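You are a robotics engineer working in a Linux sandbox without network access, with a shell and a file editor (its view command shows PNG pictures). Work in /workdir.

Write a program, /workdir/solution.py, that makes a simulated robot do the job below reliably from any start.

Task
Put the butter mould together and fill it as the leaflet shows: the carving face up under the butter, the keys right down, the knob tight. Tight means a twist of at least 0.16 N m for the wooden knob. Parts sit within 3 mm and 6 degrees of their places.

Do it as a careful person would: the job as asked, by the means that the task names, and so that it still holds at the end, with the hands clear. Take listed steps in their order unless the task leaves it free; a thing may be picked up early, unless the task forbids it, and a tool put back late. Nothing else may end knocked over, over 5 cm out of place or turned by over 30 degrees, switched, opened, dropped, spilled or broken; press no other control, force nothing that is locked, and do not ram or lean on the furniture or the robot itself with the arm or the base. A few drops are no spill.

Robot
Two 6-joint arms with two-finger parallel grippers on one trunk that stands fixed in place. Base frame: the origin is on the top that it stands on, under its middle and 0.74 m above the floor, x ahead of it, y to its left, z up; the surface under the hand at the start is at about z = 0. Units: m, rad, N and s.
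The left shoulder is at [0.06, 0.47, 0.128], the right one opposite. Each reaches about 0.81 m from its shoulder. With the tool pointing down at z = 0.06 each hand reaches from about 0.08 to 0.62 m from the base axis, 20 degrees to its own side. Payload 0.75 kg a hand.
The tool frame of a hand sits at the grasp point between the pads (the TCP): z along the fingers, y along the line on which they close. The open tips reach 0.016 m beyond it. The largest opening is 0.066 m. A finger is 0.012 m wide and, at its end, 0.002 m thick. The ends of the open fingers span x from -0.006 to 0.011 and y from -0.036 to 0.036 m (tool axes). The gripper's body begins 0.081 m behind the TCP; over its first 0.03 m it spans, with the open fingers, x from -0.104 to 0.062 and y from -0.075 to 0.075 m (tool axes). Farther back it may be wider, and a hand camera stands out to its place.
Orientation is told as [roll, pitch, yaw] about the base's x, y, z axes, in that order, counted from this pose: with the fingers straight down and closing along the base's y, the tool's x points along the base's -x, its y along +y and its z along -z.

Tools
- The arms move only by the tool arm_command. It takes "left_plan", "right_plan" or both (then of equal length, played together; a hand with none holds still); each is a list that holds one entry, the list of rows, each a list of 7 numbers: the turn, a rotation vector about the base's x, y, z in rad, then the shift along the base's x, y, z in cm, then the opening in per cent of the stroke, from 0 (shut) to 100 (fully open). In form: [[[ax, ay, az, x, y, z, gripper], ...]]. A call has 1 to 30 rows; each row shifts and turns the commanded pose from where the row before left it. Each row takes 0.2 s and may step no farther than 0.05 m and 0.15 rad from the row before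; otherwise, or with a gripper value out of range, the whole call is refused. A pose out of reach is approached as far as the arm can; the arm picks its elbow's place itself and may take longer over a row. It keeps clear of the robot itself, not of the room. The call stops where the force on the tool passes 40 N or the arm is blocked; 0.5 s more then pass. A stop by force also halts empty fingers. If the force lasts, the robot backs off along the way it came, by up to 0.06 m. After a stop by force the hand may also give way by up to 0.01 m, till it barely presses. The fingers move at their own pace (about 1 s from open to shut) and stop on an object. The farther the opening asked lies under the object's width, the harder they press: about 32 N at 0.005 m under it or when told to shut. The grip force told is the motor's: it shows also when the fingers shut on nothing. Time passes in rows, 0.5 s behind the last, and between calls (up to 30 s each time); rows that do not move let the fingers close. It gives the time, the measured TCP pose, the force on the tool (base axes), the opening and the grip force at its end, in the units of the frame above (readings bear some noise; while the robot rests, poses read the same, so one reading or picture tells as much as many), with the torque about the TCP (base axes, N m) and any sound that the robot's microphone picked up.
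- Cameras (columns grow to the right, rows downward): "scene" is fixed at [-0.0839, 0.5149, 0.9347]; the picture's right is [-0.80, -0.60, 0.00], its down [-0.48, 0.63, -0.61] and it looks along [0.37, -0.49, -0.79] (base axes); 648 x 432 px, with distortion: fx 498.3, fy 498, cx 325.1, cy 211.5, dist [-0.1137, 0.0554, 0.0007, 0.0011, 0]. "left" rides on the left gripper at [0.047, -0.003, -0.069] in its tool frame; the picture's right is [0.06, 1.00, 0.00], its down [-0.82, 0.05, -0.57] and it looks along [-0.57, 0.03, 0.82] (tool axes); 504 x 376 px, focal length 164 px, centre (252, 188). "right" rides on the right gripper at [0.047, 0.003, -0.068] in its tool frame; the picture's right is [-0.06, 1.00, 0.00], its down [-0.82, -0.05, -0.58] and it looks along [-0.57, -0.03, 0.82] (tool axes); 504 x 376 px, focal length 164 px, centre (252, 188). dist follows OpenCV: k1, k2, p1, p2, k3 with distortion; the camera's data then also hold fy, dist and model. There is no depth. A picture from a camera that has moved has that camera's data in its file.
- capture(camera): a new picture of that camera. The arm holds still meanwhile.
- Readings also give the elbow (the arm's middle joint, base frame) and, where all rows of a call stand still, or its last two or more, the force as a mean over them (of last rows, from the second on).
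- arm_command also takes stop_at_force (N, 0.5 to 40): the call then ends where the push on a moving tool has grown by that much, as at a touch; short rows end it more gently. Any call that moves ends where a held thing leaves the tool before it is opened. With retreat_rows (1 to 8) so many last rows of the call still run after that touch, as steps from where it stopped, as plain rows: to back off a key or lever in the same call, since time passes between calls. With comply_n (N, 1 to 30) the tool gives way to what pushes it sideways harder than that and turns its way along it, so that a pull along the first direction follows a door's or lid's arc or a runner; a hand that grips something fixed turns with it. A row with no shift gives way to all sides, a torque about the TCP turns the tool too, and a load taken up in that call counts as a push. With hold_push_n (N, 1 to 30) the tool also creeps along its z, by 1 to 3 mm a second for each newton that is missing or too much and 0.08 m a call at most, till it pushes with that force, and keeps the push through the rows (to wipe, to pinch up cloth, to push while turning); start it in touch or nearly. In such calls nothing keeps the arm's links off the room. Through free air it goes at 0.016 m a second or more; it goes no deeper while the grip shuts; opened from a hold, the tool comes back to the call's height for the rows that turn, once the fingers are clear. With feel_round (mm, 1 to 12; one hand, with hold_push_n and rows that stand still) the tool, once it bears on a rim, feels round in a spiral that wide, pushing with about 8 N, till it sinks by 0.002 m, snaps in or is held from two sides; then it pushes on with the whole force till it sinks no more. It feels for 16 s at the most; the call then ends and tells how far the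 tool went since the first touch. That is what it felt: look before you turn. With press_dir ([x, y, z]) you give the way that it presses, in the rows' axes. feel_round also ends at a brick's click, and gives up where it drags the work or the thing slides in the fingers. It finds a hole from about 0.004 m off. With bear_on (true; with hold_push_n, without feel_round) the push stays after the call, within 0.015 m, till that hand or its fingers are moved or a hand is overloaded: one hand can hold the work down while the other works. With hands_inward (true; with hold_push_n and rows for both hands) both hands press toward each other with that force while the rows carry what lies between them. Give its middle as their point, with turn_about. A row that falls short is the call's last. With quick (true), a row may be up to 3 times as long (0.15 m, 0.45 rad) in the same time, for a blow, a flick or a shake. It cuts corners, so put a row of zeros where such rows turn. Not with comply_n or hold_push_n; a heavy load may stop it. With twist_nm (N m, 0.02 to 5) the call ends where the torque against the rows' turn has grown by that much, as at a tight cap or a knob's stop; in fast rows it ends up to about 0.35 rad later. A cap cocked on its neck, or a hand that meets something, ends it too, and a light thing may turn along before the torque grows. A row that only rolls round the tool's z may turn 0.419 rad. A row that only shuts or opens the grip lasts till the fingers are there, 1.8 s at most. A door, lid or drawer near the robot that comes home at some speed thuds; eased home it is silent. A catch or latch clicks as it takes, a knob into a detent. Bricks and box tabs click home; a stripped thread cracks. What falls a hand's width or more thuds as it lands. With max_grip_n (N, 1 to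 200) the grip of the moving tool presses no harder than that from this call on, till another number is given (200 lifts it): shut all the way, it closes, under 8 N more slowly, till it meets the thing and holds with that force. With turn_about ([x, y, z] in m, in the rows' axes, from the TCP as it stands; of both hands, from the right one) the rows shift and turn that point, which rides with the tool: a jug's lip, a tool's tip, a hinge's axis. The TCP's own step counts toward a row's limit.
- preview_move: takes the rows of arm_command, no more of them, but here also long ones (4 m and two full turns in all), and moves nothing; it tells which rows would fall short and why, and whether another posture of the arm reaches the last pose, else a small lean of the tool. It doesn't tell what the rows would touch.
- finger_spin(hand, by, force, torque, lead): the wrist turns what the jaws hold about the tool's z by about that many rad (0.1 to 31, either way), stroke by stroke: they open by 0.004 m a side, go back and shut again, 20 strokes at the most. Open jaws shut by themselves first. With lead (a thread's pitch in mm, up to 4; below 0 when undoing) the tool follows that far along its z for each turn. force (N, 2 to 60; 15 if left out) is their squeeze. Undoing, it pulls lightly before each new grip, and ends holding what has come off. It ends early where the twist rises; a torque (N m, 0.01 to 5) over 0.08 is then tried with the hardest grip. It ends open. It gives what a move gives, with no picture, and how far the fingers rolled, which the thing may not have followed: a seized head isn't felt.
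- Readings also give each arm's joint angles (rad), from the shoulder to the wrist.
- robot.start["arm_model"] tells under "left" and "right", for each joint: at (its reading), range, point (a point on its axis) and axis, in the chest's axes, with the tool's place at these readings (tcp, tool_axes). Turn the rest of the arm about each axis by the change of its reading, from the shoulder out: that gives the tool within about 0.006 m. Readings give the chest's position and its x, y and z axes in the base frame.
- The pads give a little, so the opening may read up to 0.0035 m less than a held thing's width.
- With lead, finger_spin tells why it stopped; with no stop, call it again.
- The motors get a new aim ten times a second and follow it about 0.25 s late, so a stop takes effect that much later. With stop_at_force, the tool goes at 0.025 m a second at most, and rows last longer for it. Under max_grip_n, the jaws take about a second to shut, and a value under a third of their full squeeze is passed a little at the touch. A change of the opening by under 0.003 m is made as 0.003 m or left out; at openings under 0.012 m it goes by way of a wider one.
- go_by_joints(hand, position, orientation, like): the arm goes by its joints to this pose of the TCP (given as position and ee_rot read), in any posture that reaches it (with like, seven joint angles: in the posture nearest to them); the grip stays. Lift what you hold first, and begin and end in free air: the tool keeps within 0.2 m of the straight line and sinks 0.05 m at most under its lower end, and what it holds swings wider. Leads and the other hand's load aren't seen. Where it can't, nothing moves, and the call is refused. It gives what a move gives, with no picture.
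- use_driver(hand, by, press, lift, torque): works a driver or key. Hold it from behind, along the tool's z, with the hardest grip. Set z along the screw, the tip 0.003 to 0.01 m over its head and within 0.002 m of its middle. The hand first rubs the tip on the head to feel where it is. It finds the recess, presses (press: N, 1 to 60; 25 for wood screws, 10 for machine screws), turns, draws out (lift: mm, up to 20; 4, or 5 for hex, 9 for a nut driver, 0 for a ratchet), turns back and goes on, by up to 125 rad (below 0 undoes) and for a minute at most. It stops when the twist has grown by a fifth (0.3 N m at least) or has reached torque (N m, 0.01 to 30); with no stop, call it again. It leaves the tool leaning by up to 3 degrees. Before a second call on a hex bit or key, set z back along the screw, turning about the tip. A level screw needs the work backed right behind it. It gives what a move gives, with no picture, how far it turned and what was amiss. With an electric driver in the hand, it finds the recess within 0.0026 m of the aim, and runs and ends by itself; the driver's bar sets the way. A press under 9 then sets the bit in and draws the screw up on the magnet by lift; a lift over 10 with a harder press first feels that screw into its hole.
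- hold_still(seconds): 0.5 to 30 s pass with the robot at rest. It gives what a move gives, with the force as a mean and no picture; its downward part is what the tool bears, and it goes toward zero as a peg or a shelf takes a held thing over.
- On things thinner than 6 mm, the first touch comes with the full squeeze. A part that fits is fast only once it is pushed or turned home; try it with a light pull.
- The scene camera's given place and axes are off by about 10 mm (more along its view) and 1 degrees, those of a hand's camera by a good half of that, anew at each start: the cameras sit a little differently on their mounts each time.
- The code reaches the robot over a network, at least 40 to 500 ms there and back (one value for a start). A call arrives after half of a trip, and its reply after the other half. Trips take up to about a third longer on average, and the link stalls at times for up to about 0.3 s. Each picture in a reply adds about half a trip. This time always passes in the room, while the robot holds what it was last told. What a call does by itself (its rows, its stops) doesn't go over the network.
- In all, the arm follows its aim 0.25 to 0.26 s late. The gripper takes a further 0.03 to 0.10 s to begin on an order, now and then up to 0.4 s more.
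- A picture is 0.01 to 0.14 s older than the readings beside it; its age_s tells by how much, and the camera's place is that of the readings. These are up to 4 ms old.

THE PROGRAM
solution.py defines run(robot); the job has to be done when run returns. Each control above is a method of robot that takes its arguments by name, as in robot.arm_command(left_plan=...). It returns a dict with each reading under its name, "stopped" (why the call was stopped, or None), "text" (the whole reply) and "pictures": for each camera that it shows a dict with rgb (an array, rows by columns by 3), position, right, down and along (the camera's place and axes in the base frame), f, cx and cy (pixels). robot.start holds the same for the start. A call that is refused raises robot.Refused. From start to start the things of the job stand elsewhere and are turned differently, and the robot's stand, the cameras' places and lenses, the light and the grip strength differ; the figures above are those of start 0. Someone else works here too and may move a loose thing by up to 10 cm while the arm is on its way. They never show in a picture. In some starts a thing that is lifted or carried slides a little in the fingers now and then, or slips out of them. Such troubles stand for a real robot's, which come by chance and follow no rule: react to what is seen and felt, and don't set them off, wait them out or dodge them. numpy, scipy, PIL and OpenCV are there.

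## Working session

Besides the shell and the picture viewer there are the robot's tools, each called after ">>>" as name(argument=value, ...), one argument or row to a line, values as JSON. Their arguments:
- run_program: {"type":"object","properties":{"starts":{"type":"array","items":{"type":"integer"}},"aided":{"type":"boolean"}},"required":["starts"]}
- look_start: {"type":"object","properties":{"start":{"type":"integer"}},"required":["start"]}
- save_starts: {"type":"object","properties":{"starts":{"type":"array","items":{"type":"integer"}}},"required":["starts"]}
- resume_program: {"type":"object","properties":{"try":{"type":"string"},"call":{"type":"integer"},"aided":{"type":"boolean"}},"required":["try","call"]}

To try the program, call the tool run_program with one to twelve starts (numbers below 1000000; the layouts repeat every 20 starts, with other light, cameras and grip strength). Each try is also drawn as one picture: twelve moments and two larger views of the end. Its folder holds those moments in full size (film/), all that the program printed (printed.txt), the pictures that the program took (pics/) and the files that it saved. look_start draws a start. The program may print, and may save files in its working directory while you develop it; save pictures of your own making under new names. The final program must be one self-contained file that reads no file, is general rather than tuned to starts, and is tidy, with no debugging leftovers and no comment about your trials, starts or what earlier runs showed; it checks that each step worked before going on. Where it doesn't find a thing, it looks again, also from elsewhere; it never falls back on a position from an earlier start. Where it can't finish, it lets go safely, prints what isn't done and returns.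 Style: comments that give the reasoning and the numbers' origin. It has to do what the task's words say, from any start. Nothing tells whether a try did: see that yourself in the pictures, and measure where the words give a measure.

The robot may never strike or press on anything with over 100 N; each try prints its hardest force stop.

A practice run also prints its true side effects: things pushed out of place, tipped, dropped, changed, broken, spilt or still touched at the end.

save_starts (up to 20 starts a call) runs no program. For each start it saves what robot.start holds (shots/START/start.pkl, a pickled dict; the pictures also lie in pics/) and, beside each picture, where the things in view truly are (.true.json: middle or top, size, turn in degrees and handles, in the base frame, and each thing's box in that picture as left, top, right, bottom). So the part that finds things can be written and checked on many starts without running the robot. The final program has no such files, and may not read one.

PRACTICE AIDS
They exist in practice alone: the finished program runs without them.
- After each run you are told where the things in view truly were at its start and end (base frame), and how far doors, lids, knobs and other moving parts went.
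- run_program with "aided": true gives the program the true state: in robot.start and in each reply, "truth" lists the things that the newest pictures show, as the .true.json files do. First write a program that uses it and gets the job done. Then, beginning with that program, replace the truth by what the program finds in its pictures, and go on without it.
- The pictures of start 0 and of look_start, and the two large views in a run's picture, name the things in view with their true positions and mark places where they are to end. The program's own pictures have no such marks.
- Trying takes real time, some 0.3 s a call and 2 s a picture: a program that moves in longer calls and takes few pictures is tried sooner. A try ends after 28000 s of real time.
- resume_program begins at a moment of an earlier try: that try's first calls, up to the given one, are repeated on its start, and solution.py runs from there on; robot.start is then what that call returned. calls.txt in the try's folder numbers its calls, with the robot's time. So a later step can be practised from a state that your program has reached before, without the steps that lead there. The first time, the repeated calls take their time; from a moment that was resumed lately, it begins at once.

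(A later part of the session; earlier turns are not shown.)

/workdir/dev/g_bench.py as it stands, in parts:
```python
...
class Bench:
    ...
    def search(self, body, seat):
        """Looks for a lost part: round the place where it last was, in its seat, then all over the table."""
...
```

```bash
cd /workdir; python3 dev/lk.py 058_start167 15 kn pr | tail -32; echo; python3 dev/lk.py 058_start189 15 kn pr | tail -14
```

```text
584 move r off [0 1.3 -0.5] [0.1 -0.2 0.1] q2 2 tw 0 w 51.9
585 look#164 0.78 | knob 0.81 at [64 -274.3 -12.6] [0.3 -0.1 -1.4]
586 move r off [-0.6 1.5 -0.4] [0.1 0.1 0] q2 2 tw 0 w 51.9
587 grip 0 -> 34.1 33.3
588 move r off [0.1 1.2 -0.4] [-0.1 -0.1 -0.1] q2 2 tw -0.1 w 34.1
589 true wooden [397 -357 61] 143 0;
589 look#165 0.75 | 0.80 tips [0 4.3 21.2] [0.1 -0.1 0]
592 travel r off [-0.8 1.5 -0.3] [0 -0.2 -0.2] q2 1.2 tw 0 w 34.1
593 true wooden [334 -84 157] 77 0;
593 look#166 0.80 | 0.73 tips [0 -4.3 21.2] [-0.1 0.1 0] | mould 0.80 at [0.4 0.3 -0.3] | now [-1.4 0.6 117.6] [-0.4 0.1 -68] | pr [0.4 -0.5 -0.7 -0.2 0.6 0.1]
593 STUD [0.6 -0.2] is [1 -1]
594 travel r off [-0.7 1.4 -1.1] [0 0 0.1] q2 1.2 tw 0 w 34.1
595 true wooden [333 -82 161] 77 1;
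595 look#167 0.80 | 0.75 tips [0 -4.3 21.2] [-0.1 0.1 0] | mould 0.81 at [0.4 0.5 -0.3] | now [-1.6 1.9 121.7] [0.1 0 -67.7] | pr [0.4 -0.6 -0.5 0 0.5 0.1]
596 b [0.4 -1.5 0.2] tr [0 0 0]
597 true wooden [334 -82 142] 77 1;
597 look#168 0.81 | 0.72 tips [0 -4.3 21.2] [-0.1 0.1 0] | mould 0.83 at [0.2 0.3 -0.3] | now [-0.8 1.9 102.6] [0.4 0 -67.6] | pr [0.4 -0.5 -0.5 -0.1 0.7 0.1]
598 b [0.8 0.2 2.1] tr [0 0 0]
599 b [0.7 0.1 -0.4] tr [0 0 0]
600 b [-0.4 -1.8 0.8] tr [0.4 0.1 0]
601 b [1 -0.1 -0.3] tr [0.2 -1 0]
602 b [1 0 -1.5] tr [0.2 -1 0]
603 b [0.7 -0.5 -2.5] tr [0.2 -1 0]
604 b [0.1 -1.1 -2.8] tr [0.2 -1 0]
605 true wooden [334 -83 129] 77 1;
605 look#169 0.80 | 0.72 tips [0 -4.3 21.2] [-0.1 0.1 0] | mould 0.82 at [0.3 0 -0.3] | now [-0.8 1.6 90.1] [0.9 -0.1 -67.7] | pr [1.1 1.2 -0.3 0.4 -0.1 -1.3]
607 move r off [1.8 1.7 3.5] [0.3 -0.3 -0.1] q2 1.3 tw 0 w 34.1
608 true presser [333 -82 92] -90 0; wooden [336 -83 130] 139 0;
608 look#170 0.72 | 0.65 tips [0 -4.3 21.1] [-0.1 0.1 0] | mould 0.79 at [0.4 0.3 -0.5] | now [1.3 0.2 91.3] [0.5 -0.3 -5.7] | pr [1.6 1.7 0.6 0.1 0.1 -0.1]
609 STOPPED arm_command stopped in row 22 (right hand): the held thing left the tool; the commanded pose is now the measured one
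609 TROUBLE the right arm was stopped in row 22 (right hand): the held thing left the tool; the commanded pose is now the measured one
611 grip 10 -> 9.9 0.1

671 b [0.3 -0.3 2.2] tr [0.7 -0.2 0]
672 b [0.7 0.3 -0.3] tr [0.9 -0.4 0]
673 b [-0.3 -0.9 -1.8] tr [0.9 -0.4 0]
674 b [-0.4 -0.7 -1.3] tr [0.9 -0.4 0]
675 b [-0.4 -0.6 -2.9] tr [0.9 -0.4 0]
676 true wooden [331 -83 130] -9 1;
676 look#181 0.81 | 0.75 tips [-0.1 -4.3 21.1] [0 0.3 0] | mould 0.83 at [-0.7 0.2 -0.2] | now [-1.8 1.4 90.7] [0.5 0.1 -66.7] | pr [0.2 0.5 -0.6 0 -1.2 0.2]
678 move r off [-0.7 2.3 2.6] [0.8 -0.4 0.1] q2 1.3 tw 0 w 34.2
679 true presser [332 -82 91] -91 0; wooden [330 -82 129] 53 1;
679 look#182 0.68 | 0.64 tips [-0.1 -4.4 21.1] [0 0.3 0] | mould 0.82 at [-0.9 1.2 -0.4] | now [-2.5 0.6 90.9] [1.1 -0.1 -4.5] | pr [-0.5 1.8 -1 -0.4 -0.3 -0.2]
680 STOPPED arm_command stopped in row 24 (right hand): the held thing left the tool; the commanded pose is now the measured one
680 TROUBLE the right arm was stopped in row 24 (right hand): the held thing left the tool; the commanded pose is now the measured one
682 grip 10 -> 9.9 0.1
683 move r off [0.5 0.7 10.3] [1.3 -0.8 -0.3] q2 1.1 tw 0 w 10
```

```bash
cd /workdir; python3 dev/lk.py 058_start167 16,17,18 looks | cut -c1-200 | head -90
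```

```text
612 ===== 16 search
614 true mould [341 -80 11] -87 0; end [344 -138 49] -87 1; side [376 -77 53] -87 0; end [338 -20 49] -87 1; side [306 -81 53] -87 0; walnut [388 -17 66] -87 1; walnut [287 -23 66] 93 1; walnut [395 -
614 look#171 0.44
616 look#172 0.46
619 look#173 0.41
619 locate knob False 0.65 at [0.7 -1.4 98.9] [-0.2 -0.6 -14.3] 3
621 look#174 0.44
621 wide plinth 0.00 to 0.70 at [6.2 5.1 0 0 0 3.6] | mould 0.75 at [5.8 4.7 3.2]
623 look#175 0.72 | mould 0.74 at [5.5 5.7 3.2]
626 look#176 0.72 | mould 0.76 at [5.7 5.9 3.1]
626 confirmed knob 0.82 at n 243
626 ===== 17 review
628 look#177 0.77 | mould 0.81 at [5.6 4.7 3.2]
628 ===== 18 knob
628 STUD [1.9 0.5] is [-2 2]
631 look#178 0.78 | mould 0.80 at [6.1 4.8 3.1]
634 relax r [-0.7 0.2 -1.7]
636 relax r [-0.2 1.6 1.2]
638 relax r [-0.8 -0.1 -0.5]
640 relax r [0.5 0.6 0.4]
640 poised [-0.8 0.9 1.6]
641 grip 0 -> 35 9.8
643 roll 5.2 shifted [-1.2 0.1 1] tw 0.1 w 35
644 grip 52 -> 51.9 0.1
646 roll -5.2 shifted [-0.2 -0.1 -0.2] tw 0 w 51.9
647 true wooden [341 -79 127] -74 0;
647 look#179 0.74 | mould 0.80 at [5.7 5 3.1]
650 relax r [0 -0.1 0]
650 poised [-0.7 0.9 -0.3]
651 grip 0 -> 34.8 10
653 roll 5.2 shifted [-1.5 0.7 -0.5] tw 0.1 w 34.8
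654 grip 52 -> 51.7 0
656 roll -5.2 shifted [0.3 -0.4 0.3] tw 0 w 51.7
657 true presser [341 -79 94] -89 0; wooden [341 -79 126] -12 0;
657 look#180 0.77 | mould 0.81 at [5.7 5 3]
660 relax r [-0.3 0 0.4]
662 relax r [0.1 0 0]
662 poised [0 0.5 0.3]
663 grip 0 -> 34.8 9.7
665 roll 5.2 shifted [-1.7 0.5 -0.1] tw 0.1 w 34.8
666 grip 52 -> 51.7 0.1
668 roll -5.2 shifted [0.6 0.3 -0.7] tw 0 w 51.7
669 true wooden [341 -79 125] 51 0;
669 look#181 0.78 | mould 0.81 at [5.9 5.1 3]
672 relax r [-0.6 0.2 0]
674 relax r [0.3 0.3 -0.6]
674 poised [-0.4 -0.3 -1.2]
675 grip 0 -> 34.8 10.3
677 roll 5.2 shifted [-1.5 0.5 0.1] tw 0.1 w 34.8
678 grip 52 -> 51.7 0
680 roll -5.2 shifted [0.4 -0.4 0.2] tw -0.1 w 51.7
681 true wooden [341 -79 124] 115 0;
681 look#182 0.79 | mould 0.81 at [5.7 5 3.1]
684 relax r [-0.4 0.4 0.1]
686 relax r [0.1 0.1 0.3]
686 poised [-0.8 -0.3 -0.1]
687 grip 0 -> 35 9.7
689 roll 5.2 shifted [-1.5 1.3 -0.3] tw 0 w 35
690 grip 52 -> 51.9 0
692 roll -5.2 shifted [1 -1.1 -0.5] tw 0 w 51.9
693 true wooden [341 -79 123] 178 0;
693 look#183 0.78 | mould 0.82 at [6 5 3]
696 relax r [0.2 0.3 0.6]
696 poised [-0.1 0.4 0.7]
697 grip 0 -> 35 9.6
699 roll 5.2 shifted [-2.1 0.8 0.3] tw 0.1 w 35.2
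700 grip 52 -> 52.1 0.1
702 roll -5.2 shifted [1 0.2 1.1] tw 0 w 52.1
703 true wooden [341 -78 122] -119 0;
703 look#184 0.79 | mould 0.82 at [6 5.1 3]
706 relax r [0 0 -0.3]
708 relax r [-0.1 -0.1 -0.1]
708 poised [-0.9 0.3 -0.3]
709 grip 0 -> 34.1 33
710 roll 0.2 shifted [0.1 0.1 -0.1] tw 0.1 w 34.1
711 roll 0.2 shifted [0 -0.1 0] tw 0 w 34.1
712 roll 0.2 shifted [0.1 -0.1 -0.1] tw 0.1 w 34.1
713 roll 0.2 shifted [-0.1 0.1 0] tw 0 w 34.1
714 roll 0.2 shifted [-0.3 -0.2 0.1] tw 0.1 w 34.1
715 roll 0.2 shifted [0.1 0.2 -0.3] tw 0.1 w 34.1
716 roll 0.2 shifted [-0.2 -0.2 0.1] tw 0 w 34.1
717 roll 0.2 shifted [0.2 0 0.1] tw 0.1 w 34.1
718 roll 0.2 shifted [0.2 -0.1 -0.3] tw 0.1 w 34.1
719 roll 0.2 shifted [-0.6 -0.1 0.2] tw 0 w 34.1
720 roll 0.2 shifted [0.1 0.1 0] tw 0.1 w 34.1
721 roll 0.2 shifted [-0.2 0.1 0.1] tw 0 w 34.1
722 roll 0.2 shifted [0 0.1 -0.3] tw 0 w 34.1
723 roll 0.2 shifted [-0.4 -0.1 0.3] tw 0 w 34.1
724 roll 0.2 shifted [0.6 0.6 0.2] tw 0 w 34.1
725 roll 0.2 shifted [-0.4 -0.1 0.1] tw 0.1 w 34.1
```

```bash
cd /workdir; cat dev/x_miss.py; grep -n "=====" runs/058_start179/log.txt | tail -3;  python3 dev/lk.py 058_start179 $(grep "===== .* knob" runs/058_start179/log.txt | head -1 | sed 's/.*===== \([0-9]*\).*/\1/') looks pr | cut -c1-210 | sed -n 8,60p
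```

```text
# ---- experiment: the first peck of the knob is aimed beside the stud
_fs = Job.find_stud
def _fs2(self, views):
    _fs(self, views)
    t = {t['name']: np.array(t['centre']) for t in LOG['truth'] or []}
    note('STUD', self.stud[:2, 3] / MM, 'is', ((t.get('presser plate', np.nan) - t.get('mould plinth', np.zeros(3))) / MM)[:2])
    if self.hand.load and not LOG.get('missed'):
        LOG['missed'] = True; a = self.hand.q[0] * 1e4
        self.stud = shifted(self.stud, 2 * MM * np.array([np.cos(a), np.sin(a), 0]))
Job.find_stud = _fs2
1060:[487 1009s] ===== 13 presser
1164:[522 1078s] ===== 14 knob
1625:[734 1622s] ===== 15 end
534 look#152 0.79 | knob 0.78 at [138.5 -284.8 -12.5] [-1.8 -0.3 -3.2]
536 look#153 0.78 | knob 0.81 at [138.5 -284.8 -12.6] [-1.8 -0.3 -3.3]
538 grip 0 -> 34.7 27.1
540 true wooden [472 -361 59] -90 1;
540 look#154 0.75 | 0.81 tips [0 3.1 21.7] [0.1 0 0.1]
544 true wooden [330 -78 157] -151 2;
544 look#155 0.80 | 0.71 tips [0 -3.2 21.7] [-0.1 0 0] | mould 0.83 at [-3.7 6.6 0.3] | now [-1.2 1 118.5] [-0.3 0.7 -64.7] | pr [0.4 0.6 -0.6 0 0.1 -0.6]
544 STUD [0.7 0.7] is [1 1]
546 true wooden [331 -76 163] -151 2;
546 look#156 0.79 | 0.72 tips [0 -3.2 21.7] [-0.1 0 0] | mould 0.82 at [-3.9 6.4 0.3] | now [0.8 2.2 124.2] [0.3 -0.1 -64.7] | pr [0.6 1.2 0.1 0.2 -0.1 -0.5]
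548 true wooden [332 -75 140] -151 2;
548 look#157 0.80 | 0.69 tips [0 -3.2 21.7] [-0.1 0 0] | mould 0.83 at [-3.7 6.8 0.3] | now [1.2 3.1 102.4] [0.1 -0.1 -64.7] | pr [0.6 0 -0.7 0 -0.4 0.2]
556 true wooden [332 -75 130] -151 1;
556 look#158 0.81 | 0.68 tips [0 -3.2 21.6] [-0.1 0 0] | mould 0.83 at [-3.6 6.8 0.3] | now [1.4 3.7 91.7] [0.7 0.2 -64.7] | pr [1.6 1 -0.9 0.1 0.3 0.2]
559 true end [330 -18 49] -89 2; side [366 -77 53] -89 0; end [332 -136 49] 91 2; presser [332 -76 94] -90 0; wooden [332 -76 128] -88 0;
559 look#159 0.76 | 0.65 tips [0 -3.2 21.6] [-0.1 0 0] | mould 0.82 at [-3.7 6.9 0.4] | now [1.6 2 89.7] [0.1 -0.1 -2.2] | pr [0.8 1.1 -0.1 -0.2 0.1 -0.6]
563 true wooden [332 -75 133] -130 1;
563 look#160 0.81 | 0.69 tips [0 -3.2 21.6] [-0.1 0 0] | mould 0.84 at [-3.3 7.4 0.2] | now [0.9 2.1 95.3] [-0.3 0.1 -47.3] | pr [0.4 1.5 -0.4 -0.3 0.7 0.2]
563 STUD [0.7 1.9] is [1 3]
563 thread False [0.2 0.3 13.3] [('presser', [0.3, -0.1, 0.1]), ('wooden', [0.3, -0.1, 0.1])]
571 true wooden [333 -75 130] -147 1;
571 look#161 0.81 | 0.71 tips [-0.1 -3.3 21.7] [-0.1 0.1 0] | mould 0.85 at [-3.1 6.9 0.2] | now [1.7 2.4 92] [0.7 0.2 -64.8] | pr [1.2 0.4 0.6 -0.8 -1.4 0.2]
574 true side [297 -77 53] -89 0; wooden [332 -75 127] -84 1;
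574 look#162 0.79 | 0.67 tips [-0.1 -3.3 21.7] [-0.1 0.1 0] | mould 0.82 at [-3.5 7.3 0.3] | now [1.2 1.7 89.5] [-0.4 0 -2.5] | pr [0.8 1.1 0.2 -0.2 0.1 -0.7]
578 look#163 0.81 | 0.71 tips [-0.1 -3.3 21.7] [-0.1 0.1 0] | mould 0.83 at [-3.5 7.5 0.2] | now [0.5 0.8 95.8] [-0.5 -0.1 -47.3] | pr [0.5 1.2 -0.2 -0.2 0.6 0.2]
578 STUD [0.5 1.6] is [1 2]
578 thread False [0 -0.8 13.8] [('presser', [0.3, -0.1, 0.1]), ('wooden', [0.3, -0.1, 0.1])]
587 true butter [331 -76 52] -89 0;
587 look#164 0.81 | 0.71 tips [-0.1 -3.3 21.7] [-0.1 0.1 0] | mould 0.85 at [-2.9 6.9 0.2] | now [-0.2 1.5 91.1] [1.2 0.1 -64.7] | pr [1.9 -0.1 0.7 -0.9 0.6 0.1]
590 true walnut [381 -16 66] -89 2; carved [331 -77 28] 91 0;
590 look#165 0.76 | 0.67 tips [-0.1 -3.4 21.7] [-0.1 0.1 0] | mould 0.82 at [-3.1 7.6 0.4] | now [2 1.8 89.4] [-0.7 0.2 -2.8] | pr [1.4 1.1 -0.1 -0.3 0.1 -0.2]
594 true wooden [332 -75 138] -129 0;
594 look#166 0.82 | 0.75 tips [-0.1 -3.3 21.7] [-0.1 0.1 0] | mould 0.82 at [-3.1 7.7 0.2] | now [1.3 2.2 99.7] [-0.1 0.3 -47.2] | pr [0.7 1.4 -0.3 -0.3 0.6 0.1]
594 STUD [0.8 1.8] is [1 3]
594 thread False [0.5 0.4 17.7] [('presser', [0.3, -0.1, 0.1]), ('wooden', [0.3, -0.1, 0.1])]
603 look#167 0.82 | 0.70 tips [-0.1 -3.4 21.7] [-0.1 0.1 0] | mould 0.84 at [-2.8 7.2 0.2] | now [1.3 0.9 91.5] [0.6 0.2 -64.7] | pr [1.2 0.8 -0.4 0.3 -0.6 0.2]
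606 look#168 0.78 | 0.63 tips [-0.1 -3.4 21.7] [-0.1 0.1 0] | mould 0.81 at [-3 7.6 0.3] | now [1.7 1.9 89.5] [-0.7 -0.2 -2.4] | pr [1.4 1.3 0.1 -0.2 0.1 -0.2]
610 look#169 0.81 | 0.71 tips [-0.1 -3.4 21.7] [-0.1 0.1 0] | mould 0.84 at [-3.2 7.8 0.3] | now [1.2 1.6 97.3] [-0.4 0.1 -47.1] | pr [0.9 1.5 -0.4 -0.3 0.7 0.1]
610 STUD [1.5 1.6] is [2 3]
610 thread False [-0.3 0 15.3] [('presser', [0.3, -0.1, 0.1]), ('wooden', [0.3, -0.1, 0.1])]
619 look#170 0.81 | 0.75 tips [-0.1 -3.4 21.7] [-0.1 0.1 0] | mould 0.84 at [-2.7 7.3 0.2] | now [1.7 1.7 90.7] [0.7 0.1 -64.7] | pr [1.3 1.1 -0.3 0.3 -0.8 0.3]
622 true walnut [383 -134 66] -89 2; presser [334 -74 94] -89 1;
622 look#171 0.76 | 0.65 tips [-0.1 -3.3 21.7] [-0.1 0.1 0] | mould 0.81 at [-2.9 7.8 0.4] | now [2.2 1.9 89.5] [-0.7 0 -2.5] | pr [1.5 1.3 0 -0.2 0.1 -0.2]
626 true wooden [333 -77 132] -127 0;
626 look#172 0.82 | 0.69 tips [-0.2 -3.3 21.9] [-0.1 0.1 0] | mould 0.84 at [-3 7.9 0.3] | now [1.9 -0.3 94] [-1 0.3 -47.1] | pr [0.9 0.9 -0.4 -0.3 0.7 0.1]
626 STUD [1.2 1.1] is [2 2]
626 thread False [0.8 -1.4 12] [('presser', [0.3, -0.1, 0.1]), ('wooden', [0.3, -0.1, 0.1])]
635 true wooden [333 -76 128] -144 0;
635 look#173 0.81 | 0.68 tips [-0.2 -3.3 21.9] [-0.1 0.1 0] | mould 0.83 at [-2.7 7.6 0.2] | now [1.8 0.7 89.3] [0.8 0.1 -64.6] | pr [1.6 0.7 -0.7 0.2 -0.7 0.3]
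638 look#174 0.78 | 0.64 tips [-0.2 -3.3 21.9] [-0.1 0.1 0] | mould 0.82 at [-2.8 7.9 0.4] | now [2 1.8 89.2] [-0.7 0 -2.5] | pr [1.5 1.4 0.1 -0.2 0.1 -0.3]
638 thread True [0.8 0.7 7.2] [('presser', [0.3, -0.1, 0.1]), ('wooden', [0.3, -0.1, 0.1])]
638 entered [-0.8 -1.8 0]
639 relax r [-0.2 0.2 4]
```

```bash
cd /workdir; grep -n "def enter" -A62 dev/g_*.py | cut -d- -f3- | cut -c1-125
```

```text
dev/g_job.py:240:    def enter(self, at, way, across, point=ORIGIN, needed=2.0, proof=None):
        """Pecks at an opening till the load's point is seen to be so many mm in, or else till proof() says so.

        at(depth) gives the load's pose that deep in the opening, which it enters along way. Openings
        leave 0.5 to 1 mm to each side, and arm and pictures are each good to about 0.5 mm. So the steps
        of the run-up trim the aim, and later pecks try beside it, along the axes in across.
        """
        spots = sorted(itertools.product(range(-3, 4), repeat=len(across)), key=norm)[:13]
        for spot in [spots[0], *spots]:
            aside = 0.9 * MM * np.dot(spot, across)
            self.bring(shifted(at(-7), aside))
            for depth in (-4.5, -2):
                miss = self.bring(shifted(at(depth), aside), pace=0.0025, point=point)
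                if self.hand.load.grounded:  # it is aimed too low on purpose, and friction holds it back
                    miss[2] = min(miss[2] + 2, 0)
                else:
                    miss -= (miss @ way) * way
                self.allow_for(miss * MM)
            self.feed(lambda d: shifted(at(d), aside), way, np.arange(0.5, needed + 4, 1.75), point)
            self.watch(self.hand)
            if proof() if proof else (apply(self.held, point) - apply(at(0), point)) @ way > needed * MM:
                self.trim = self.trim + aside
                return
            # Straight back first: moving aside while it touches would make it pivot.
            self.hand.shift(self.plinth.T[:3, :3] @ way * -6 * MM, pace=0.004)
        raise Trouble(f"the {self.hand.load.name} does not go in")

    def settle(self, T, press, slack):
        """Lowers the load to T and aims press mm farther. It must get to within slack mm, and drops the rest."""
        height = (self.held - T)[2, 3] / MM
        depths = np.linspace(-height, press, int(abs(height + press) / 4) + 2)[1:]
        self.feed(lambda depth: lifted(T, -depth), -Z, depths, give=max(press + 2, 4))
        self.watch(self.hand)
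        if (self.held - T)[2, 3] > slack * MM:
            raise Trouble(f"the {self.hand.load.name} does not go right down")

    # ------------------------------------------------------------ letting go

    def release(self, seat, play=10 * MM):
        hand = self.hand
        hand.relax()
        body = hand.hand_off(self.plinth)
        body.seat = body.local = seat
        hand.grip(hand.width + play)
        hand.back_off()
        self.review([self.watch(hand)], body)

    def movable(self, body):
        """Whether a seated part could be knocked out of its place, since the next part does not hold it yet."""
        lock = {END_BOARD: SIDE_BOARD, BLOCK: SIDE_BOARD, SIDE_BOARD: KEY, PRESSER: KNOB}.get(body.shape)
        return lock is not None and all(clearance(body, other) > 3 * MM for other in self.seated(lock))

    def review(self, views=(), newest=None):
        """Checks the newest part of the mould and the movable ones, from more sides if one looks doubtful."""
        hand = self.lookout()
        views = [*views, *self.inspect(hand)]
        parts = [b for b in self.seated() if b is newest or self.movable(b)]
        doubtful = [b for b in parts if accord(views, [b], self.others(b)) < MATCH]
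        if doubtful:
            views += self.inspect(hand, (-90, 90))
        for body in parts:
            if body is newest or body in doubtful:
                self.confirm(views, body)
```

```bash
cd /workdir; cat > dev/kt.py <<'E'
import glob,re,sys
for f in sorted(glob.glob('/workdir/runs/0[45]*/log.txt')):
    L=open(f).read().split('\n')
    rows=[]
    for i,l in enumerate(L):
        if re.search(r'\] thread (True|False)',l):
            ok='True' in l
            # look after the first stroke: last look with yaw changed; scan back
            seg=L[max(0,i-40):i]
            looks=[j for j,s in enumerate(seg) if ' now ' in s and 'bring' not in s and 'miss' not in s]
            zs=[]
            for j in looks[-3:]:
                m=re.search(r'now \[(.*?)\]',seg[j]); zs.append(round(float(m.group(1).split()[2])-82,1))
            tr=[s for s in seg if ' true ' in s][-3:]
            t=[]
            for s in tr:
                w=re.search(r'wooden \[(.*?)\]',s);p=re.search(r'presser \[(.*?)\]',s)
                t.append((round(float(w.group(1).split(',')[2])*1000) if w else None, round(float(p.group(1).split(',')[2])*1000) if p else None))
            rows.append((ok,zs,t[-2:]))
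    if rows: print(f.split('/')[3][:3],f.split('/')[3][9:],' | '.join(f"{'T' if ok else 'F'} {zs[-2:]} {t}".replace('None','-').replace(' ','') for ok,zs,t in rows))
E
python3 dev/kt.py | cut -c1-330 | tail -70
```

```text
041 47 T[6.8,6.5][(128,-),(127,94)]
041 48 T[7.5,5.8][(128,94),(127,94)]
041 51 T[7.4,5.8][(128,-),(127,-)]
041 53 T[7.3,5.7][(128,-),(127,-)]
041 61 T[7.7,6.0][(128,-),(127,-)]
041 70 T[7.4,5.7][(128,-),(127,-)]
041 72 T[7.3,6.5][(128,-),(128,95)]
041 79 T[6.5,5.9][(128,-),(127,94)]
044 55 T[7.1,6.5][(128,-),(128,-)]
044 57 F[7.7,8.6][(130,-),(130,97)] | T[7.4,6.0][(130,97),(127,-)]
044 62 T[8.0,6.3][(128,-),(128,-)]
044 81 T[7.4,4.7][(128,93),(127,-)]
044 83 T[8.0,7.0][(128,-),(127,94)]
044 84 T[7.9,6.1][(128,-),(127,-)]
044 87 T[5.8,5.5][(128,-),(127,-)]
044 88 T[7.5,5.0][(128,-),(127,-)]
044 91 T[8.0,5.3][(128,-),(127,-)]
044 93 T[7.8,5.8][(128,-),(127,-)]
045 93 T[8.0,6.2][(129,91),(127,-)]
046 62 T[7.3,5.3][(128,-),(127,-)]
049 106 T[4.5,2.6][(136,-),(135,-)]
049 110 T[7.4,5.3][(128,-),(127,-)]
049 111 T[7.4,5.3][(128,-),(127,94)]
049 112 T[1.0,5.6][(133,-),(138,-)] | T[4.6,3.3][(136,-),(135,-)] | T[4.7,1.7][(150,-),(134,-)] | T[5.9,4.0][(138,-),(136,-)] | T[6.0,2.3][]
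049 113 T[7.4,5.3][(128,-),(127,-)]
049 114 T[6.9,6.2][(128,-),(127,-)]
049 115 T[7.5,6.1][(-,94),(127,-)]
051 112 T[8.0,5.4][(128,-),(127,-)]
052 105 T[7.1,5.7][(128,-),(127,94)]
052 106 T[7.7,6.1][(128,-),(127,-)]
052 116 T[7.4,5.9][(130,91),(127,-)]
052 117 T[7.4,5.0][(129,91),(127,-)]
052 118 T[8.1,6.2][(128,-),(127,-)]
052 119 T[6.9,6.0][(128,-),(127,-)]
052 120 T[8.8,7.1][(130,-),(127,-)]
052 121 T[7.7,5.7][(128,-),(127,-)]
052 122 T[8.1,6.6][(128,-),(127,-)]
052 123 T[7.3,4.8][(130,-),(127,-)]
054 124 F[20.3,8.6][(141,-),(129,-)] | T[7.2,5.5][(129,-),(127,94)]
054 129 T[8.7,6.9][(130,-),(127,-)]
054 134 T[6.7,7.1][(128,-),(127,-)]
054 135 T[7.1,4.8][(128,-),(127,-)]
054 136 T[7.7,5.8][(128,-),(127,-)]
054 137 T[7.2,5.6][(127,-)]
054 138 T[7.8,5.5][(128,-),(127,-)]
055 139 F[9.4,13.5][(130,94),(135,-)] | F[9.7,13.5][] | F[8.2,10.0][(130,-),(131,92)] | T[6.2,6.6][(131,92)]
055 140 F[10.9,17.4][(131,-),(138,-)] | F[7.6,13.2][(128,-),(134,-)] | T[6.9,6.3][(134,-)]
055 141 F[9.8,17.3][(131,-),(138,-)] | F[9.3,15.2][] | T[9.6,4.8][(130,-),(127,-)]
055 149 F[8.5,10.3][(127,94),(129,-)] | F[9.3,11.4][(130,91),(131,92)] | T[7.8,5.8][]
055 150 F[8.7,14.4][(129,-),(135,-)] | F[14.6,20.9][(-,-),(141,-)] | T[7.8,5.9][(141,-)]
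055 151 F[8.8,13.4][(130,-),(134,94)] | F[9.5,15.6][] | T[7.5,4.7][]
055 154 F[11.6,16.9][(133,94),(138,-)] | F[10.5,14.0][] | T[6.8,6.5][(-,-)]
057 159 T[7.2,6.8][(128,-),(127,94)]
057 161 T[10.9,5.5][(131,-),(128,-)]
057 165 T[8.8,6.8][(128,-),(127,94)]
057 166 T[9.4,6.2][(129,-),(127,-)]
057 167 F[8.4,9.0][(130,-),(130,91)] | F[8.2,9.8][(130,91),(131,93)] | F[8.8,9.2][(131,93),(-,-)] | F[6.8,7.5][(-,94),(128,95)] | F[8.7,10.6][(128,95)] | F[8.5,10.5][] | T[6.7,6.2][(128,-)]
057 168 T[7.5,5.7][(128,-),(127,-)]
057 169 T[6.0,6.1][(128,-),(128,95)]
057 170 T[8.1,7.1][(128,-),(128,-)]
057 171 F[8.4,8.1][(130,-),(130,-)] | T[7.8,5.3][(-,91),(127,94)]
057 172 T[7.6,5.8][(128,-),(127,-)]
058 159 F[7.3,15.4][(128,-),(137,94)] | T[8.5,6.4][(137,94),(130,91)]
058 166 F[8.6,15.9][(129,96),(137,-)] | T[9.3,6.1][(-,91),(127,-)]
058 174 T[9.2,7.2][(130,-),(127,-)]
058 175 T[9.3,6.0][(129,91),(127,-)]
058 176 F[7.2,17.9][(130,91),(139,-)] | T[7.1,5.1][(128,-),(127,-)]
058 178 F[12.7,15.2][(133,94),(135,-)] | F[12.7,19.8][(140,-)] | T[8.2,5.8][(140,-),(127,-)]
058 179 F[7.7,13.3][(128,94),(133,-)] | F[7.5,13.8][(130,-),(127,-)] | F[7.4,17.7][(-,-),(138,-)] | F[7.5,15.3][] | F[7.5,12.0][(-,94),(132,-)] | T[7.3,7.2][(132,-),(128,-)]
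058 180 T[7.7,6.6][(129,91),(128,94)]
```

```bash
cd /workdir; grep -n "=====\|TROUBLE" runs/058_start159/log.txt | cut -c1-120 | head -30; python3 dev/pk.py 058 2>&1 | cut -c1-200 | head -40
```

```text
1:[0 0s] ===== 0 survey
31:[43 104s] ===== 1 end board
108:[84 197s] ===== 2 end board
177:[116 252s] ===== 3 carved block
257:[144 304s] ===== 4 side board
520:[286 520s] TROUBLE the side board does not go in
524:[290 526s] ===== 5 review
533:[294 539s] ===== 6 side board
673:[366 651s] TROUBLE the side board does not go in
676:[369 656s] ===== 7 review
684:[372 667s] ===== 8 side board
832:[440 772s] ===== 9 side board
1004:[524 918s] TROUBLE the side board does not go in
1007:[527 922s] ===== 10 review
1017:[531 936s] ===== 11 side board
1139:[578 1017s] ===== 12 key
1234:[619 1092s] ===== 13 key
1331:[661 1167s] ===== 14 key
1428:[702 1236s] ===== 15 key
1526:[744 1314s] ===== 16 butter
1537:[752 1334s] TROUBLE the right arm was stopped in row 8 (right hand): the held thing left the tool; the commanded po
1540:[756 1340s] ===== 17 search
1548:[763 1362s] ===== 18 review
1561:[765 1369s] ===== 19 butter
1670:[800 1434s] ===== 20 presser
1766:[833 1496s] ===== 21 knob
2090:[986 1861s] ===== 22 end
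stage 0 side 1 n 34 by k ['8/12', '0/4', '1/4', '0/3', '0/3', '0/3', '1/3', '1/2']
   y at -2 <-2.0.. ['1/3', '0/2', '0/1', '2/6', '4/6', '2/6', '0/2', '1/1', '0/3', '1/4']
   y at .5 <-2.0.. ['1/2', '0/2', '1/1', '1/4', '2/3', '4/9', '1/4', '0/1', '0/1', '1/7']
   z at .5 <-1.0.. ['0/0', '3/5', '6/12', '1/15', '1/2', '0/0']
   first peck miss at step 0 [-0.4  0.8 -1.3] [0.7 0.9 0.3]
   first peck miss at step 1 [-1.1  0.4 -1.3] [0.7 0.8 0.3]
   first peck miss at step 2 [-0.2  0.  -1.3] [1.1 0.5 0.3]
   first peck miss at step 3 [-0.3 -0.2 -1.3] [0.6 0.8 0.4]
stage 0 side -1 n 13 by k ['9/11', '2/2', '0/0', '0/0', '0/0', '0/0', '0/0', '0/0']
   y at -2 <-2.0.. ['0/0', '0/0', '2/2', '4/4', '4/5', '0/1', '1/1', '0/0', '0/0', '0/0']
   y at .5 <-2.0.. ['0/0', '0/1', '0/0', '3/3', '4/4', '2/3', '2/2', '0/0', '0/0', '0/0']
   z at .5 <-1.0.. ['0/0', '0/0', '3/3', '7/9', '1/1', '0/0']
   first peck miss at step 0 [ 1.2  1.5 -1.6] [0.8 0.7 0.2]
   first peck miss at step 1 [ 3.   1.2 -1.7] [0.7 0.4 0.2]
   first peck miss at step 2 [ 1.4  0.4 -1.8] [0.8 0.5 0.3]
   first peck miss at step 3 [ 0.9  0.2 -1.8] [0.9 0.6 0.2]
stage 1 side 1 n 23 by k ['7/11', '1/4', '2/3', '0/1', '0/1', '0/1', '0/1', '0/1']
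   y at -2 <-2.0.. ['0/0', '0/1', '1/3', '1/5', '3/4', '4/4', '0/3', '0/1', '0/1', '1/1']
   y at .5 <-2.0.. ['0/0', '0/0', '0/2', '1/2', '2/5', '6/8', '1/2', '0/2', '0/2', '0/0']
   z at .5 <-1.0.. ['1/1', '1/2', '5/13', '2/3', '1/1', '0/3']
   first peck miss at step 0 [ 2.   0.4 -1.5] [1.1 1.1 0.4]
   first peck miss at step 1 [ 0.6  0.4 -1.4] [0.8 1.2 0.4]
   first peck miss at step 2 [-0.2 -0.2 -1.3] [0.8 1.  0.5]
   first peck miss at step 3 [-0.4 -0.2 -1.3] [1.1 0.4 0.6]
stage 1 side -1 n 18 by k ['10/11', '0/1', '0/1', '0/1', '0/1', '0/1', '0/1', '0/1']
   y at -2 <-2.0.. ['0/2', '0/1', '0/1', '2/3', '4/4', '3/3', '1/1', '0/1', '0/1', '0/1']
   y at .5 <-2.0.. ['0/2', '0/0', '0/1', '0/0', '7/9', '3/3', '0/1', '0/2', '0/0', '0/0']
   z at .5 <-1.0.. ['0/0', '0/0', '4/9', '6/8', '0/1', '0/0']
   first peck miss at step 0 [-2.7  0.5 -1.6] [0.6 0.7 0.4]
   first peck miss at step 1 [-0.9  0.4 -1.3] [1.  0.6 0.4]
   first peck miss at step 2 [ 0.1  0.1 -1.4] [0.7 0.5 0.3]
   first peck miss at step 3 [ 0.6  0.  -1.4] [0.8 0.2 0.4]
```

```bash
cd /workdir; python3 dev/lk.py 058_start159 4 looks en | cut -c1-250 | sed -n 1,60p | tail -42
```

```text
153 look#53 0.78 | 0.82 tips [0.6 -16.9 45] [-39.6 0.2 0.3]
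155 true side [417 -86 140] -95 8;
155 look#54 0.76 | 0.63 tips [0.6 -16.9 45] [-39.6 0.2 0.3] | mould 0.79 at [-0.1 0.2 -0.3] | now [84.5 -3.6 90.7] [-3.6 -3.8 -4.2] | en [-0.1 0.1 0 0.3 -0.4 0.2] | en [-0.1 0.1 0 -0.2 -0.3 0.2]
157 true side [417 -84 77] -94 3;
157 look#55 0.78 | 0.69 tips [0.3 -16.9 44.6] [-39.4 0 0.5] | mould 0.79 at [0.2 0.4 -0.3] | now [82.2 -0.3 27] [0 0 -4.3] | en [-0.3 -0.1 0 0.2 -0.3 0] | en [-0.1 0.1 0 -0.1 -0.8 0.3]
159 true side [416 -83 58] -94 3;
159 look#56 0.78 | 0.66 tips [0.3 -16.9 44.6] [-39.4 0 0.5] | mould 0.76 at [0.3 0.8 -0.4] | now [82.3 -0.1 8.3] [-0.2 0 -4] | en [-0.1 -0.3 0.1 0.2 -0.3 0.1] | en [0.2 0 0 0 0.3 0.3]
161 true side [417 -83 53] -94 0;
161 look#57 0.78 | 0.70 tips [0.3 -16.9 47.6] [-40.4 0 0.5] | mould 0.74 at [1.1 1 -0.4] | now [82.2 -1.8 -0.9] [0 -0.1 -4] | en [-0.1 -0.7 0.3 -0.2 -0.4 0.1] | en [0 0 0 0 0 -0.1]
168 true side [408 -81 53] -93 0;
168 look#58 0.78 | 0.73 tips [0.3 -16.9 47.6] [-40.4 0 0.5] | mould 0.76 at [1 1.1 -0.4] | now [74 0.9 -0.7] [0 -0.1 -3.5] | en [-0.1 -0.3 0.2 -0.2 -0.2 0.5] | en [-0.2 0 0 0 -0.4 -0.1]
176 look#59 0.80 | 0.77 tips [0.3 -16.9 47.6] [-40.4 -0.1 0.5] | mould 0.77 at [1.1 1.3 -0.5] | now [73.6 1.1 -1] [-0.2 -0.1 -3.1] | en [-0.1 -0.4 0.1 -0.2 -0.4 0.5] | en [-0.1 0 0 0 -0.3 -0.1]
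184 look#60 0.76 | 0.77 tips [0.3 -16.9 47.6] [-40.4 -0.1 0.5] | mould 0.77 at [1.3 0.3 -0.7] | now [73.4 2 -0.1] [0.1 0 -3.1] | en [-0.3 0.4 0.2 -1.3 -0.5 0.2] | en [-0.1 0.1 0 -0.3 -0.4 0.3]
191 true side [408 -78 53] -93 0;
191 look#61 0.78 | 0.77 tips [0.3 -16.9 47.6] [-40.4 -0.1 0.5] | mould 0.79 at [1.6 -0.2 -0.7] | now [73.6 4.7 -1.2] [-0.2 -0.3 -3.4] | en [-0.4 0.8 0 -1 -0.4 0.6] | en [-0.4 0.1 0 -0.2 -1.1 0.4]
200 true side [405 -82 53] -92 0; end [334 -140 50] 90 5;
200 look#62 0.63 | 0.74 tips [0.3 -16.9 47.6] [-40.4 -0.1 0.5]
200 wide plinth 0.00 to 0.59 at [0.2 2.7 0 0 0 -0.4] | mould 0.77 at [1.6 1.5 -0.8] | now [71.1 -0.1 -0.8] [0.1 0 -2.6] | en [-0.7 -0.8 0.2 -4.4 -0.1 0.2] | en [-0.1 -0.1 0 -0.1 -0.3 -0.3]
208 true side [408 -75 53] -93 0;
208 look#63 0.62 | 0.76 tips [0.4 -17.6 47.6] [-40.4 0.1 -0.1]
208 wide plinth 0.00 to 0.65 at [-0.7 -2.2 0 0 0 0.7] | mould 0.78 at [1 -0.2 -0.6] | now [74 8.3 -0.7] [0.2 -0.2 -3.1] | en [-0.3 0.8 0.1 -1.6 -0.3 0.3] | en [-0.2 0.2 0 -0.3 -0.6 0.5]
217 true side [401 -84 53] -95 0;
217 look#64 0.76 | 0.78 tips [0.4 -17.8 47.6] [-40.4 0 0.4] | mould 0.77 at [1 1.5 -0.7] | now [66.6 -1.6 -0.9] [-0.1 -0.3 -4.3] | en [-0.1 -0.5 0.1 -0.2 -0.4 0.8] | en [0 -0.1 0 -0.2 0 -0.1]
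217 entered [-1.6 -2.6 0]
225 true carved [334 -82 28] 90 0;
225 look#65 0.77 | 0.77 tips [0.4 -17.8 47.6] [-40.4 0 0.4] | mould 0.78 at [0.8 1.6 -0.4] | now [66.3 -0.3 -0.3] [0.3 -0.5 -2.5] | en [0.3 -0.3 0.2 -0.9 -0.2 0.8] | en [0 0.1 0 -1.1 -0.2 0.5]
234 true mould [332 -81 11] -89 0; end [331 -21 49] -89 2; side [399 -79 54] -92 0; end [332 -139 49] 91 2;
234 look#66 0.74 | 0.77 tips [0.4 -17.8 47.6] [-40.4 0 0.4] | mould 0.78 at [0 2.7 -0.2] | now [67 -0.8 -0.9] [0.5 0 -2.4] | en [0.2 -0.7 0 -1 -0.1 0.7] | en [0 -0.1 0 -1 -0.2 0]
243 true side [396 -77 53] -91 1; carved [332 -78 28] 91 0;
243 look#67 0.71 | 0.76 tips [0.4 -17.8 47.6] [-40.4 0 0.4] | mould 0.79 at [-0.8 5.5 0.2] | now [65.9 -0.6 -0.6] [-0.4 -0.8 -2] | en [-0.1 -0.2 0.1 -0.2 -0.2 1] | en [0 0.1 0 -0.5 -0.1 0.4]
252 true mould [330 -77 11] -89 0; end [328 -17 49] -88 1; side [397 -74 53] -91 1; end [331 -135 49] 92 2;
252 look#68 0.67 | 0.76 tips [0.4 -17.8 47.6] [-40.4 0 0.3] | mould 0.76 at [-2.3 6.6 0.5] | now [67.6 -0.6 -0.8] [0.7 0.1 -2.3] | en [-0.1 -0.7 0.1 -0.9 0.2 0.7] | en [0 0 0 -0.6 -0.1 0.1]
260 true carved [330 -76 28] 91 0;
260 look#69 0.74 | 0.77 tips [0.4 -17.8 47.6] [-40.4 0 0.3] | mould 0.78 at [-2.9 6.6 0.6] | now [67.8 -1.7 -0.9] [-0.4 -0.8 -2.6] | en [0.2 -0.9 0 -1.3 -0.4 0.5] | en [0 -0.1 0 -0.8 -0.1 -0.2]
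269 true mould [328 -74 11] -89 0; end [327 -13 50] -89 4; side [394 -70 56] -91 3; end [327 -131 51] 91 5; carved [328 -73 28] 91 0;
269 look#70 0.48 | 0.76 tips [0.5 -16.8 47.6] [-40.4 -0.4 1.3]
269 wide plinth 0.00 to 0.57 at [-0.1 3.1 0 0 0 -1.7] | mould 0.76 at [-3.8 10.7 -0.6] | now [66.3 0.6 2] [-1.1 -1.4 -1.8] | en [-0.4 -0.9 0.6 -3.1 -2.5 1] | en [0 0.5 0 -0.4 -0.2 1.4]
277 look#71 0.71 | 0.74 tips [0.4 -16.6 47.6] [-40.4 0.1 0.1] | mould 0.79 at [-4.7 11.2 -0.3] | now [66.9 0.3 0.1] [-0.4 -0.7 -2.1] | en [-0.4 -0.3 0.3 -2.5 -1.2 0.8] | en [-0.2 0.1 0 -1.3 -0.6 0.4]
285 true mould [326 -71 11] -90 0; end [325 -12 49] -89 1; end [324 -128 51] 91 5; side [346 284 41] -90 0; mould [361 214 11] -90 0;
285 look#72 0.61 | 0.76 tips [0.4 -14.7 47.6] [-40.4 -0.2 0.8] | mould 0.77 at [-6 12.9 -0.5] | now [67.5 -0.2 2.6] [-0.6 -0.7 -3.7] | en [-1 -0.5 0.6 -3.4 -3 0.5] | en [-0.1 0.1 0 -0.3 -0.3 0.3]
286 TROUBLE the side board does not go in
287 grip 0 -> 11.1 33.2
```

```bash
cd /workdir; cat > dev/sl.py <<'E'
import glob,re,collections
c=collections.Counter();n=0;ex=collections.defaultdict(list)
for f in sorted(glob.glob('/workdir/runs/0*/log.txt')):
    run=f.split('/')[3]
    if int(run[:3])<36: continue
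    n+=1;step=None
    for l in open(f):
        m=re.search(r'===== \d+ (.*)',l)
        if m: step=m.group(1).strip()
        if 'TROUBLE' in l:
            t=re.sub(r'.*TROUBLE ','',l.strip()); t=re.sub(r'the (left|right) arm was stopped in row \d+( \(.*?\))?: ','',t)[:45]; t=re.sub(r'\[.*','',t)
            c[(step,t)]+=1; ex[(step,t)].append(run[:3]+'_'+run[9:])
print(n)
for k,v in sorted(c.items(),key=lambda kv:(kv[0][0],-kv[1])): print(v,k,sorted(set(ex[k]))[-4:])
E
python3 dev/sl.py | cut -c1-170
```

```text
120Traceback (most recent call last):
  File "/workdir/dev/sl.py", line 14, in <module>
    for k,v in sorted(c.items(),key=lambda kv:(kv[0][0],-kv[1])): print(v,k,sorted(set(ex[k]))[-4:])
               ~~~~~~^^^^^^^^^^^^^^^^^^^^^^^^^^^^^^^^^^^^^^^^^^^
TypeError: '<' not supported between instances of 'NoneType' and 'str'
```

```bash
cd /workdir; sed -i 's/step=None/step="-"/' dev/sl.py; python3 dev/sl.py | cut -c1-150
```

```text
120
2 ('-', 'the held thing left the tool; the commanded p') ['039_49']
8 ('butter', 'there is no way to take the butter') ['036_27']
5 ('butter', 'the held thing left the tool; the commanded p') ['036_27', '044_93', '054_135', '058_159']
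2 ('butter', 'the butter is not where it was') ['038_54', '052_117']
1 ('butter', 'the right arm cannot reach ') ['058_175']
5 ('carved block', 'the held thing left the tool; the commanded p') ['038_46', '044_57', '054_129', '057_161']
5 ('carved block', 'the carved block is not where it was') ['049_111', '054_130', '058_174', '058_189']
2 ('carved block', 'the end board is not in its seat') ['037_30', '038_42']
2 ('carved block', 'the carved block does not go right down') ['054_129']
1 ('carved block', 'the end board is not to be seen in the mould') ['044_55']
1 ('carved block', 'the carved block does not pass between the en') ['047_81']
10 ('end board', 'the held thing left the tool; the commanded p') ['057_172', '058_167', '058_179', '058_180']
9 ('end board', 'the fingers do not get round the end board') ['036_35']
2 ('end board', 'the left arm cannot reach ') ['055_151']
1 ('end board', 'the arm was blocked; the commanded pose is no') ['037_30']
1 ('end board', 'the mould is not as it was') ['047_81']
1 ('end board', 'the end board is not to be seen in the mould') ['055_143']
1 ('end board', 'the fingers have not closed well on the end b') ['055_151']
1 ('end board', 'there is no way to take the end board') ['055_154']
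8 ('key', 'the key does not go right down') ['049_105']
1 ('key', 'the key is not where it was') ['049_105']
18 ('knob', 'the knob is not where it was') ['049_112', '050_112', '057_165', '057_170']
8 ('knob', 'the knob is not on the stud') ['037_25', '041_61', '049_106', '049_112']
6 ('knob', 'the held thing left the tool; the commanded p') ['049_112', '052_105', '058_167', '058_189']
5 ('knob', 'the right arm cannot reach ') ['037_30', '037_32']
2 ('knob', 'there is no way to take the knob') ['036_28']
12 ('presser', 'an end of the presser has caught on the rim') ['036_30', '037_34']
3 ('presser', 'the held thing left the tool; the commanded p') ['055_154', '058_175', '058_180']
2 ('presser', 'the presser is not where it was') ['036_22', '049_113']
2 ('review', 'the held thing left the tool; the commanded p') ['036_30']
1 ('review', 'the end board is not in its seat') ['047_81']
19 ('search', 'the knob was not found') ['036_28', '041_61', '049_106', '049_112']
23 ('side board', 'the side board does not go in') ['054_130', '055_143', '057_166', '058_159']
17 ('side board', 'the side board does not slide home') ['036_30', '036_31', '054_130', '054_138']
3 ('side board', 'the held thing left the tool; the commanded p') ['041_51', '058_175', '058_180']
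```

```bash
cd /workdir; for r in 058_start175 058_start180 041_start51; do echo == $r; grep -n "=====\|TROUBLE" runs/$r/log.txt | cut -c1-110 | grep -A2 -B1 TROUBLE | tr '\n' ';' | sed 's/the held thing left[^;]*/DROP/g; s/the \(left\|right\) arm was stopped in//g'; echo; done
```

```text
== 058_start175
256:[146 309s] ===== 4 side board;268:[154 326s] TROUBLE  row 8 (left hand): DROP; the comman;271:[158 332s] ===== 5 search;280:[165 352s] ===== 6 review;--;971:[458 837s] ===== 13 butter;1024:[482 884s] TROUBLE the right arm cannot reach [0.34 0.06 0.11];1027:[485 889s] ===== 14 review;1042:[488 900s] ===== 15 butter;1182:[538 988s] ===== 16 presser;1197:[548 1008s] TROUBLE  row 6 (right hand): DROP; the co;1199:[551 1011s] ===== 17 search;1208:[558 1030s] ===== 18 review;
== 058_start180
31:[43 111s] ===== 1 end board;44:[52 159s] TROUBLE  row 6 (left hand): DROP; the commande;47:[56 165s] ===== 2 search;55:[63 189s] ===== 3 end board;--;454:[249 533s] ===== 7 side board;465:[257 552s] TROUBLE  row 6 (left hand): DROP; the comman;468:[261 558s] ===== 8 search;476:[268 580s] ===== 9 review;--;1115:[527 1069s] ===== 16 presser;1130:[537 1092s] TROUBLE  row 15 (right hand): DROP; the c;1132:[540 1096s] ===== 17 search;1141:[547 1115s] ===== 18 review;
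== 041_start51
244:[136 302s] ===== 4 side board;256:[144 320s] TROUBLE  row 8 (left hand): DROP; the comman;259:[148 326s] ===== 5 search;267:[155 348s] ===== 6 review;
```

```bash
cd /workdir; python3 dev/lk.py 058_start175 4,5 si | cut -c1-420 | tail -16; echo; python3 dev/lk.py 058_start180 7,8 si | cut -c1-330 | tail -12; grep -n "def fetch" -A75 dev/g_job.py | cut -d- -f2- | cut -c1-125
```

```text
151 look#52 0.81 | side board 0.86 at [-74.9 365.8 -12.1] [-0.4 0.5 0.1]
152 move l off [-1.4 -0.3 -1.4] [0.5 0.2 0] q2 2.5 tw 0 w 29.9
153 grip 0 -> 11.4 33.2
154 STOPPED arm_command stopped in row 8 (left hand): the held thing left the tool; the commanded pose is now the measured one
154 TROUBLE the left arm was stopped in row 8 (left hand): the held thing left the tool; the commanded pose is now the measured one
156 grip 10 -> 10 0.1
157 move l off [1.9 0.4 1.4] [0 -0.5 0.4] q2 2.4 tw 0 w 10
158 ===== 5 search
159 travel l off [-0.3 0.3 0.2] [0.1 -0.1 0.1] q2 2.2 tw 0 w 65.8
160 true side [262 426 41] -90 0;
160 look#53 0.79
161 travel l off [-0.1 -0.5 0.6] [0 -0.3 -0.1] q2 2.2 tw 0 w 65.8
162 look#54 0.81
164 travel l off [0.4 -1.7 -0.1] [-0.2 0 -0.1] q2 2.2 tw 0 w 65.8
165 look#55 0.79
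165 locate side board True 0.85 at [-74.7 362.1 -12] [0 0 -0.1] 3

257 STOPPED arm_command stopped in row 6 (left hand): the held thing left the tool; the commanded pose is now the measured one
257 TROUBLE the left arm was stopped in row 6 (left hand): the held thing left the tool; the commanded pose is now the measured one
259 grip 10 -> 10 0
260 move l off [1.9 -2.7 3.1] [-0.5 -0.6 0.1] q2 2.1 tw 0 w 10
261 ===== 8 search
262 travel l off [-0.6 0.4 0.1] [0.1 -0.1 0.2] q2 1.8 tw 0.1 w 65.7
263 look#76 0.82
264 travel l off [-0.9 0.2 0.2] [0 0.1 0] q2 1.8 tw 0 w 65.7
265 look#77 0.81
267 travel l off [0.5 -1.6 -0.4] [-0.3 -0.2 0.2] q2 1.8 tw 0 w 65.7
268 look#78 0.84
268 locate side board True 0.87 at [9.5 364.6 -11.2] [0 -0.4 0.3] 3
134:    def fetch(self, shape, routes, hands, tilts=TILTS, limits=(AWKWARD, 2 * AWKWARD)):
        """Has one of the hands take a part of this shape, unless it holds one. Returns the best route.

        While that costs more than the next of the limits, the part is first brought to a better place.
        """
        cost, turn, G, hand, body = self.choose(shape, routes, hands, tilts)
        if limits and cost > limits[0] and self.relocate(shape):
            return self.fetch(shape, routes, hands, tilts, limits[1:])
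        if hand is None:
            self.put_back()
            for body in self.loose(shape):  # it may not be where it seemed to be
                self.lose(body)
            raise Trouble(f"there is no way to take the {NAMES[shape]}")
        if not hand.load:
            body.T = body.T @ pose(yaw=turn)
            self.pick(hand, body, G)
        self.use(hand)
        return self.best_route(hand, body, hand.grasp, routes)[1]

    def relocate(self, shape, lean=0, tilts=STEEP):
        """Sets a part down on the free table, at this lean. Tells whether it could.

        Where there is no room for a hand that is tilted for that, the part is moved as it lies.
        """
        now = lean_of(self.loose(shape)[0])
        for lean, tilts in ((lean, tilts), (now, np.arange(-40, 41, 20) - now)):
            ways = self.ways_to_table(shape, lean)
            if ways and self.choose(shape, ways, self.hands, tilts)[0] < np.inf:
                self.set_down(self.fetch(shape, ways, self.hands, tilts, limits=())[-1])
                return True
        return False

    def ways_to_table(self, shape, lean=0):
        """Routes to the table in front of the plinth, which both hands reach with ease."""
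        if shape in SLENDER:
            return []
        spots = [place(x, y, -22) @ leaning(shape, lean, heading)
                 for x in (-135, -165) for y in (0, -40, 40) for heading in range(0, 360, 45)]
        standing = [b for b in self.bodies if b.carrier not in self.hands and [b] != self.loose(shape)]
        # A lying part is stood up from its top's side, where the hand has most room if that is the left.
        return [[lifted(T, 40), T] for T in spots if T[1, 2] > norm(T[:2, 2]) - 0.35
                and all(clearance(Body(shape, self.plinth.T @ T), b) > 10 * MM for b in standing)]

    def pick(self, hand, body, G):
        grasp = GRASPS[body.shape]
        self.use(hand)
        hand.opening = grasp.opening
        hand.sync()
        hand.travel(back(body.T @ G, STANDOFF), self.ceiling)
        self.check_loose(hand, body, spread([2, 2, 0.7], [0.5, 0.5, 2]))
        hand.move(back(body.T @ G, 0.025))
        self.check_loose(hand, body, spread([1, 1, 0.5], [0.3, 0.3, 1]))
        hand.move(body.T @ G, pace=0.005)
        if norm(gap(hand.T, body.T @ G)[:3]) > 7 * MM:
            raise Trouble(f"the fingers do not get round the {body.name}")
        body.source, body.planned = body.T if body.source is None else body.source, G
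        hand.take(body, grasp.force)
        # The pads give, so the opening reads up to 3.5 mm less than the width.
        if not -4.5 * MM < hand.width - grasp.width < 2.5 * MM:
            self.lose(hand.hand_off())
            raise Trouble(f"the fingers have not closed well on the {body.name}")
        body.score = 0.75
        self.lift()
        if body.shape is KEY:  # it shows better against the tray than against its dark holder
            hand.travel(shifted(hand.T, 0.04 * self.plinth.T[:3, 0]), self.ceiling, sink=False)
        self.look(hand)

    def lift(self):
        """Takes the load out of whatever it stands in."""
        hand, (x, y, z) = self.hand, (self.held - place(0, 0, 0))[:3, 3] / MM
        self.trim, hand.load.grounded, hand.load.fresh = ORIGIN, False, True
        if hand.load.shape is SIDE_BOARD and abs(x) < 75 and abs(y) < 30 and z < 28:
            self.bring(shifted(self.held, (np.sign(x) * 80 - x) * MM * X))  # off the tenons
        if hand.load.shape is END_BOARD and abs(x) < 10 and abs(abs(y) - SLOT_Y) < 5 and z < 0:
            self.bring(place(x, y, z + 1, yaw_of(self.held)))  # leaning, it would wedge in its slot
        if hand.load.corners[:, 2].min() < self.ceiling:
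```

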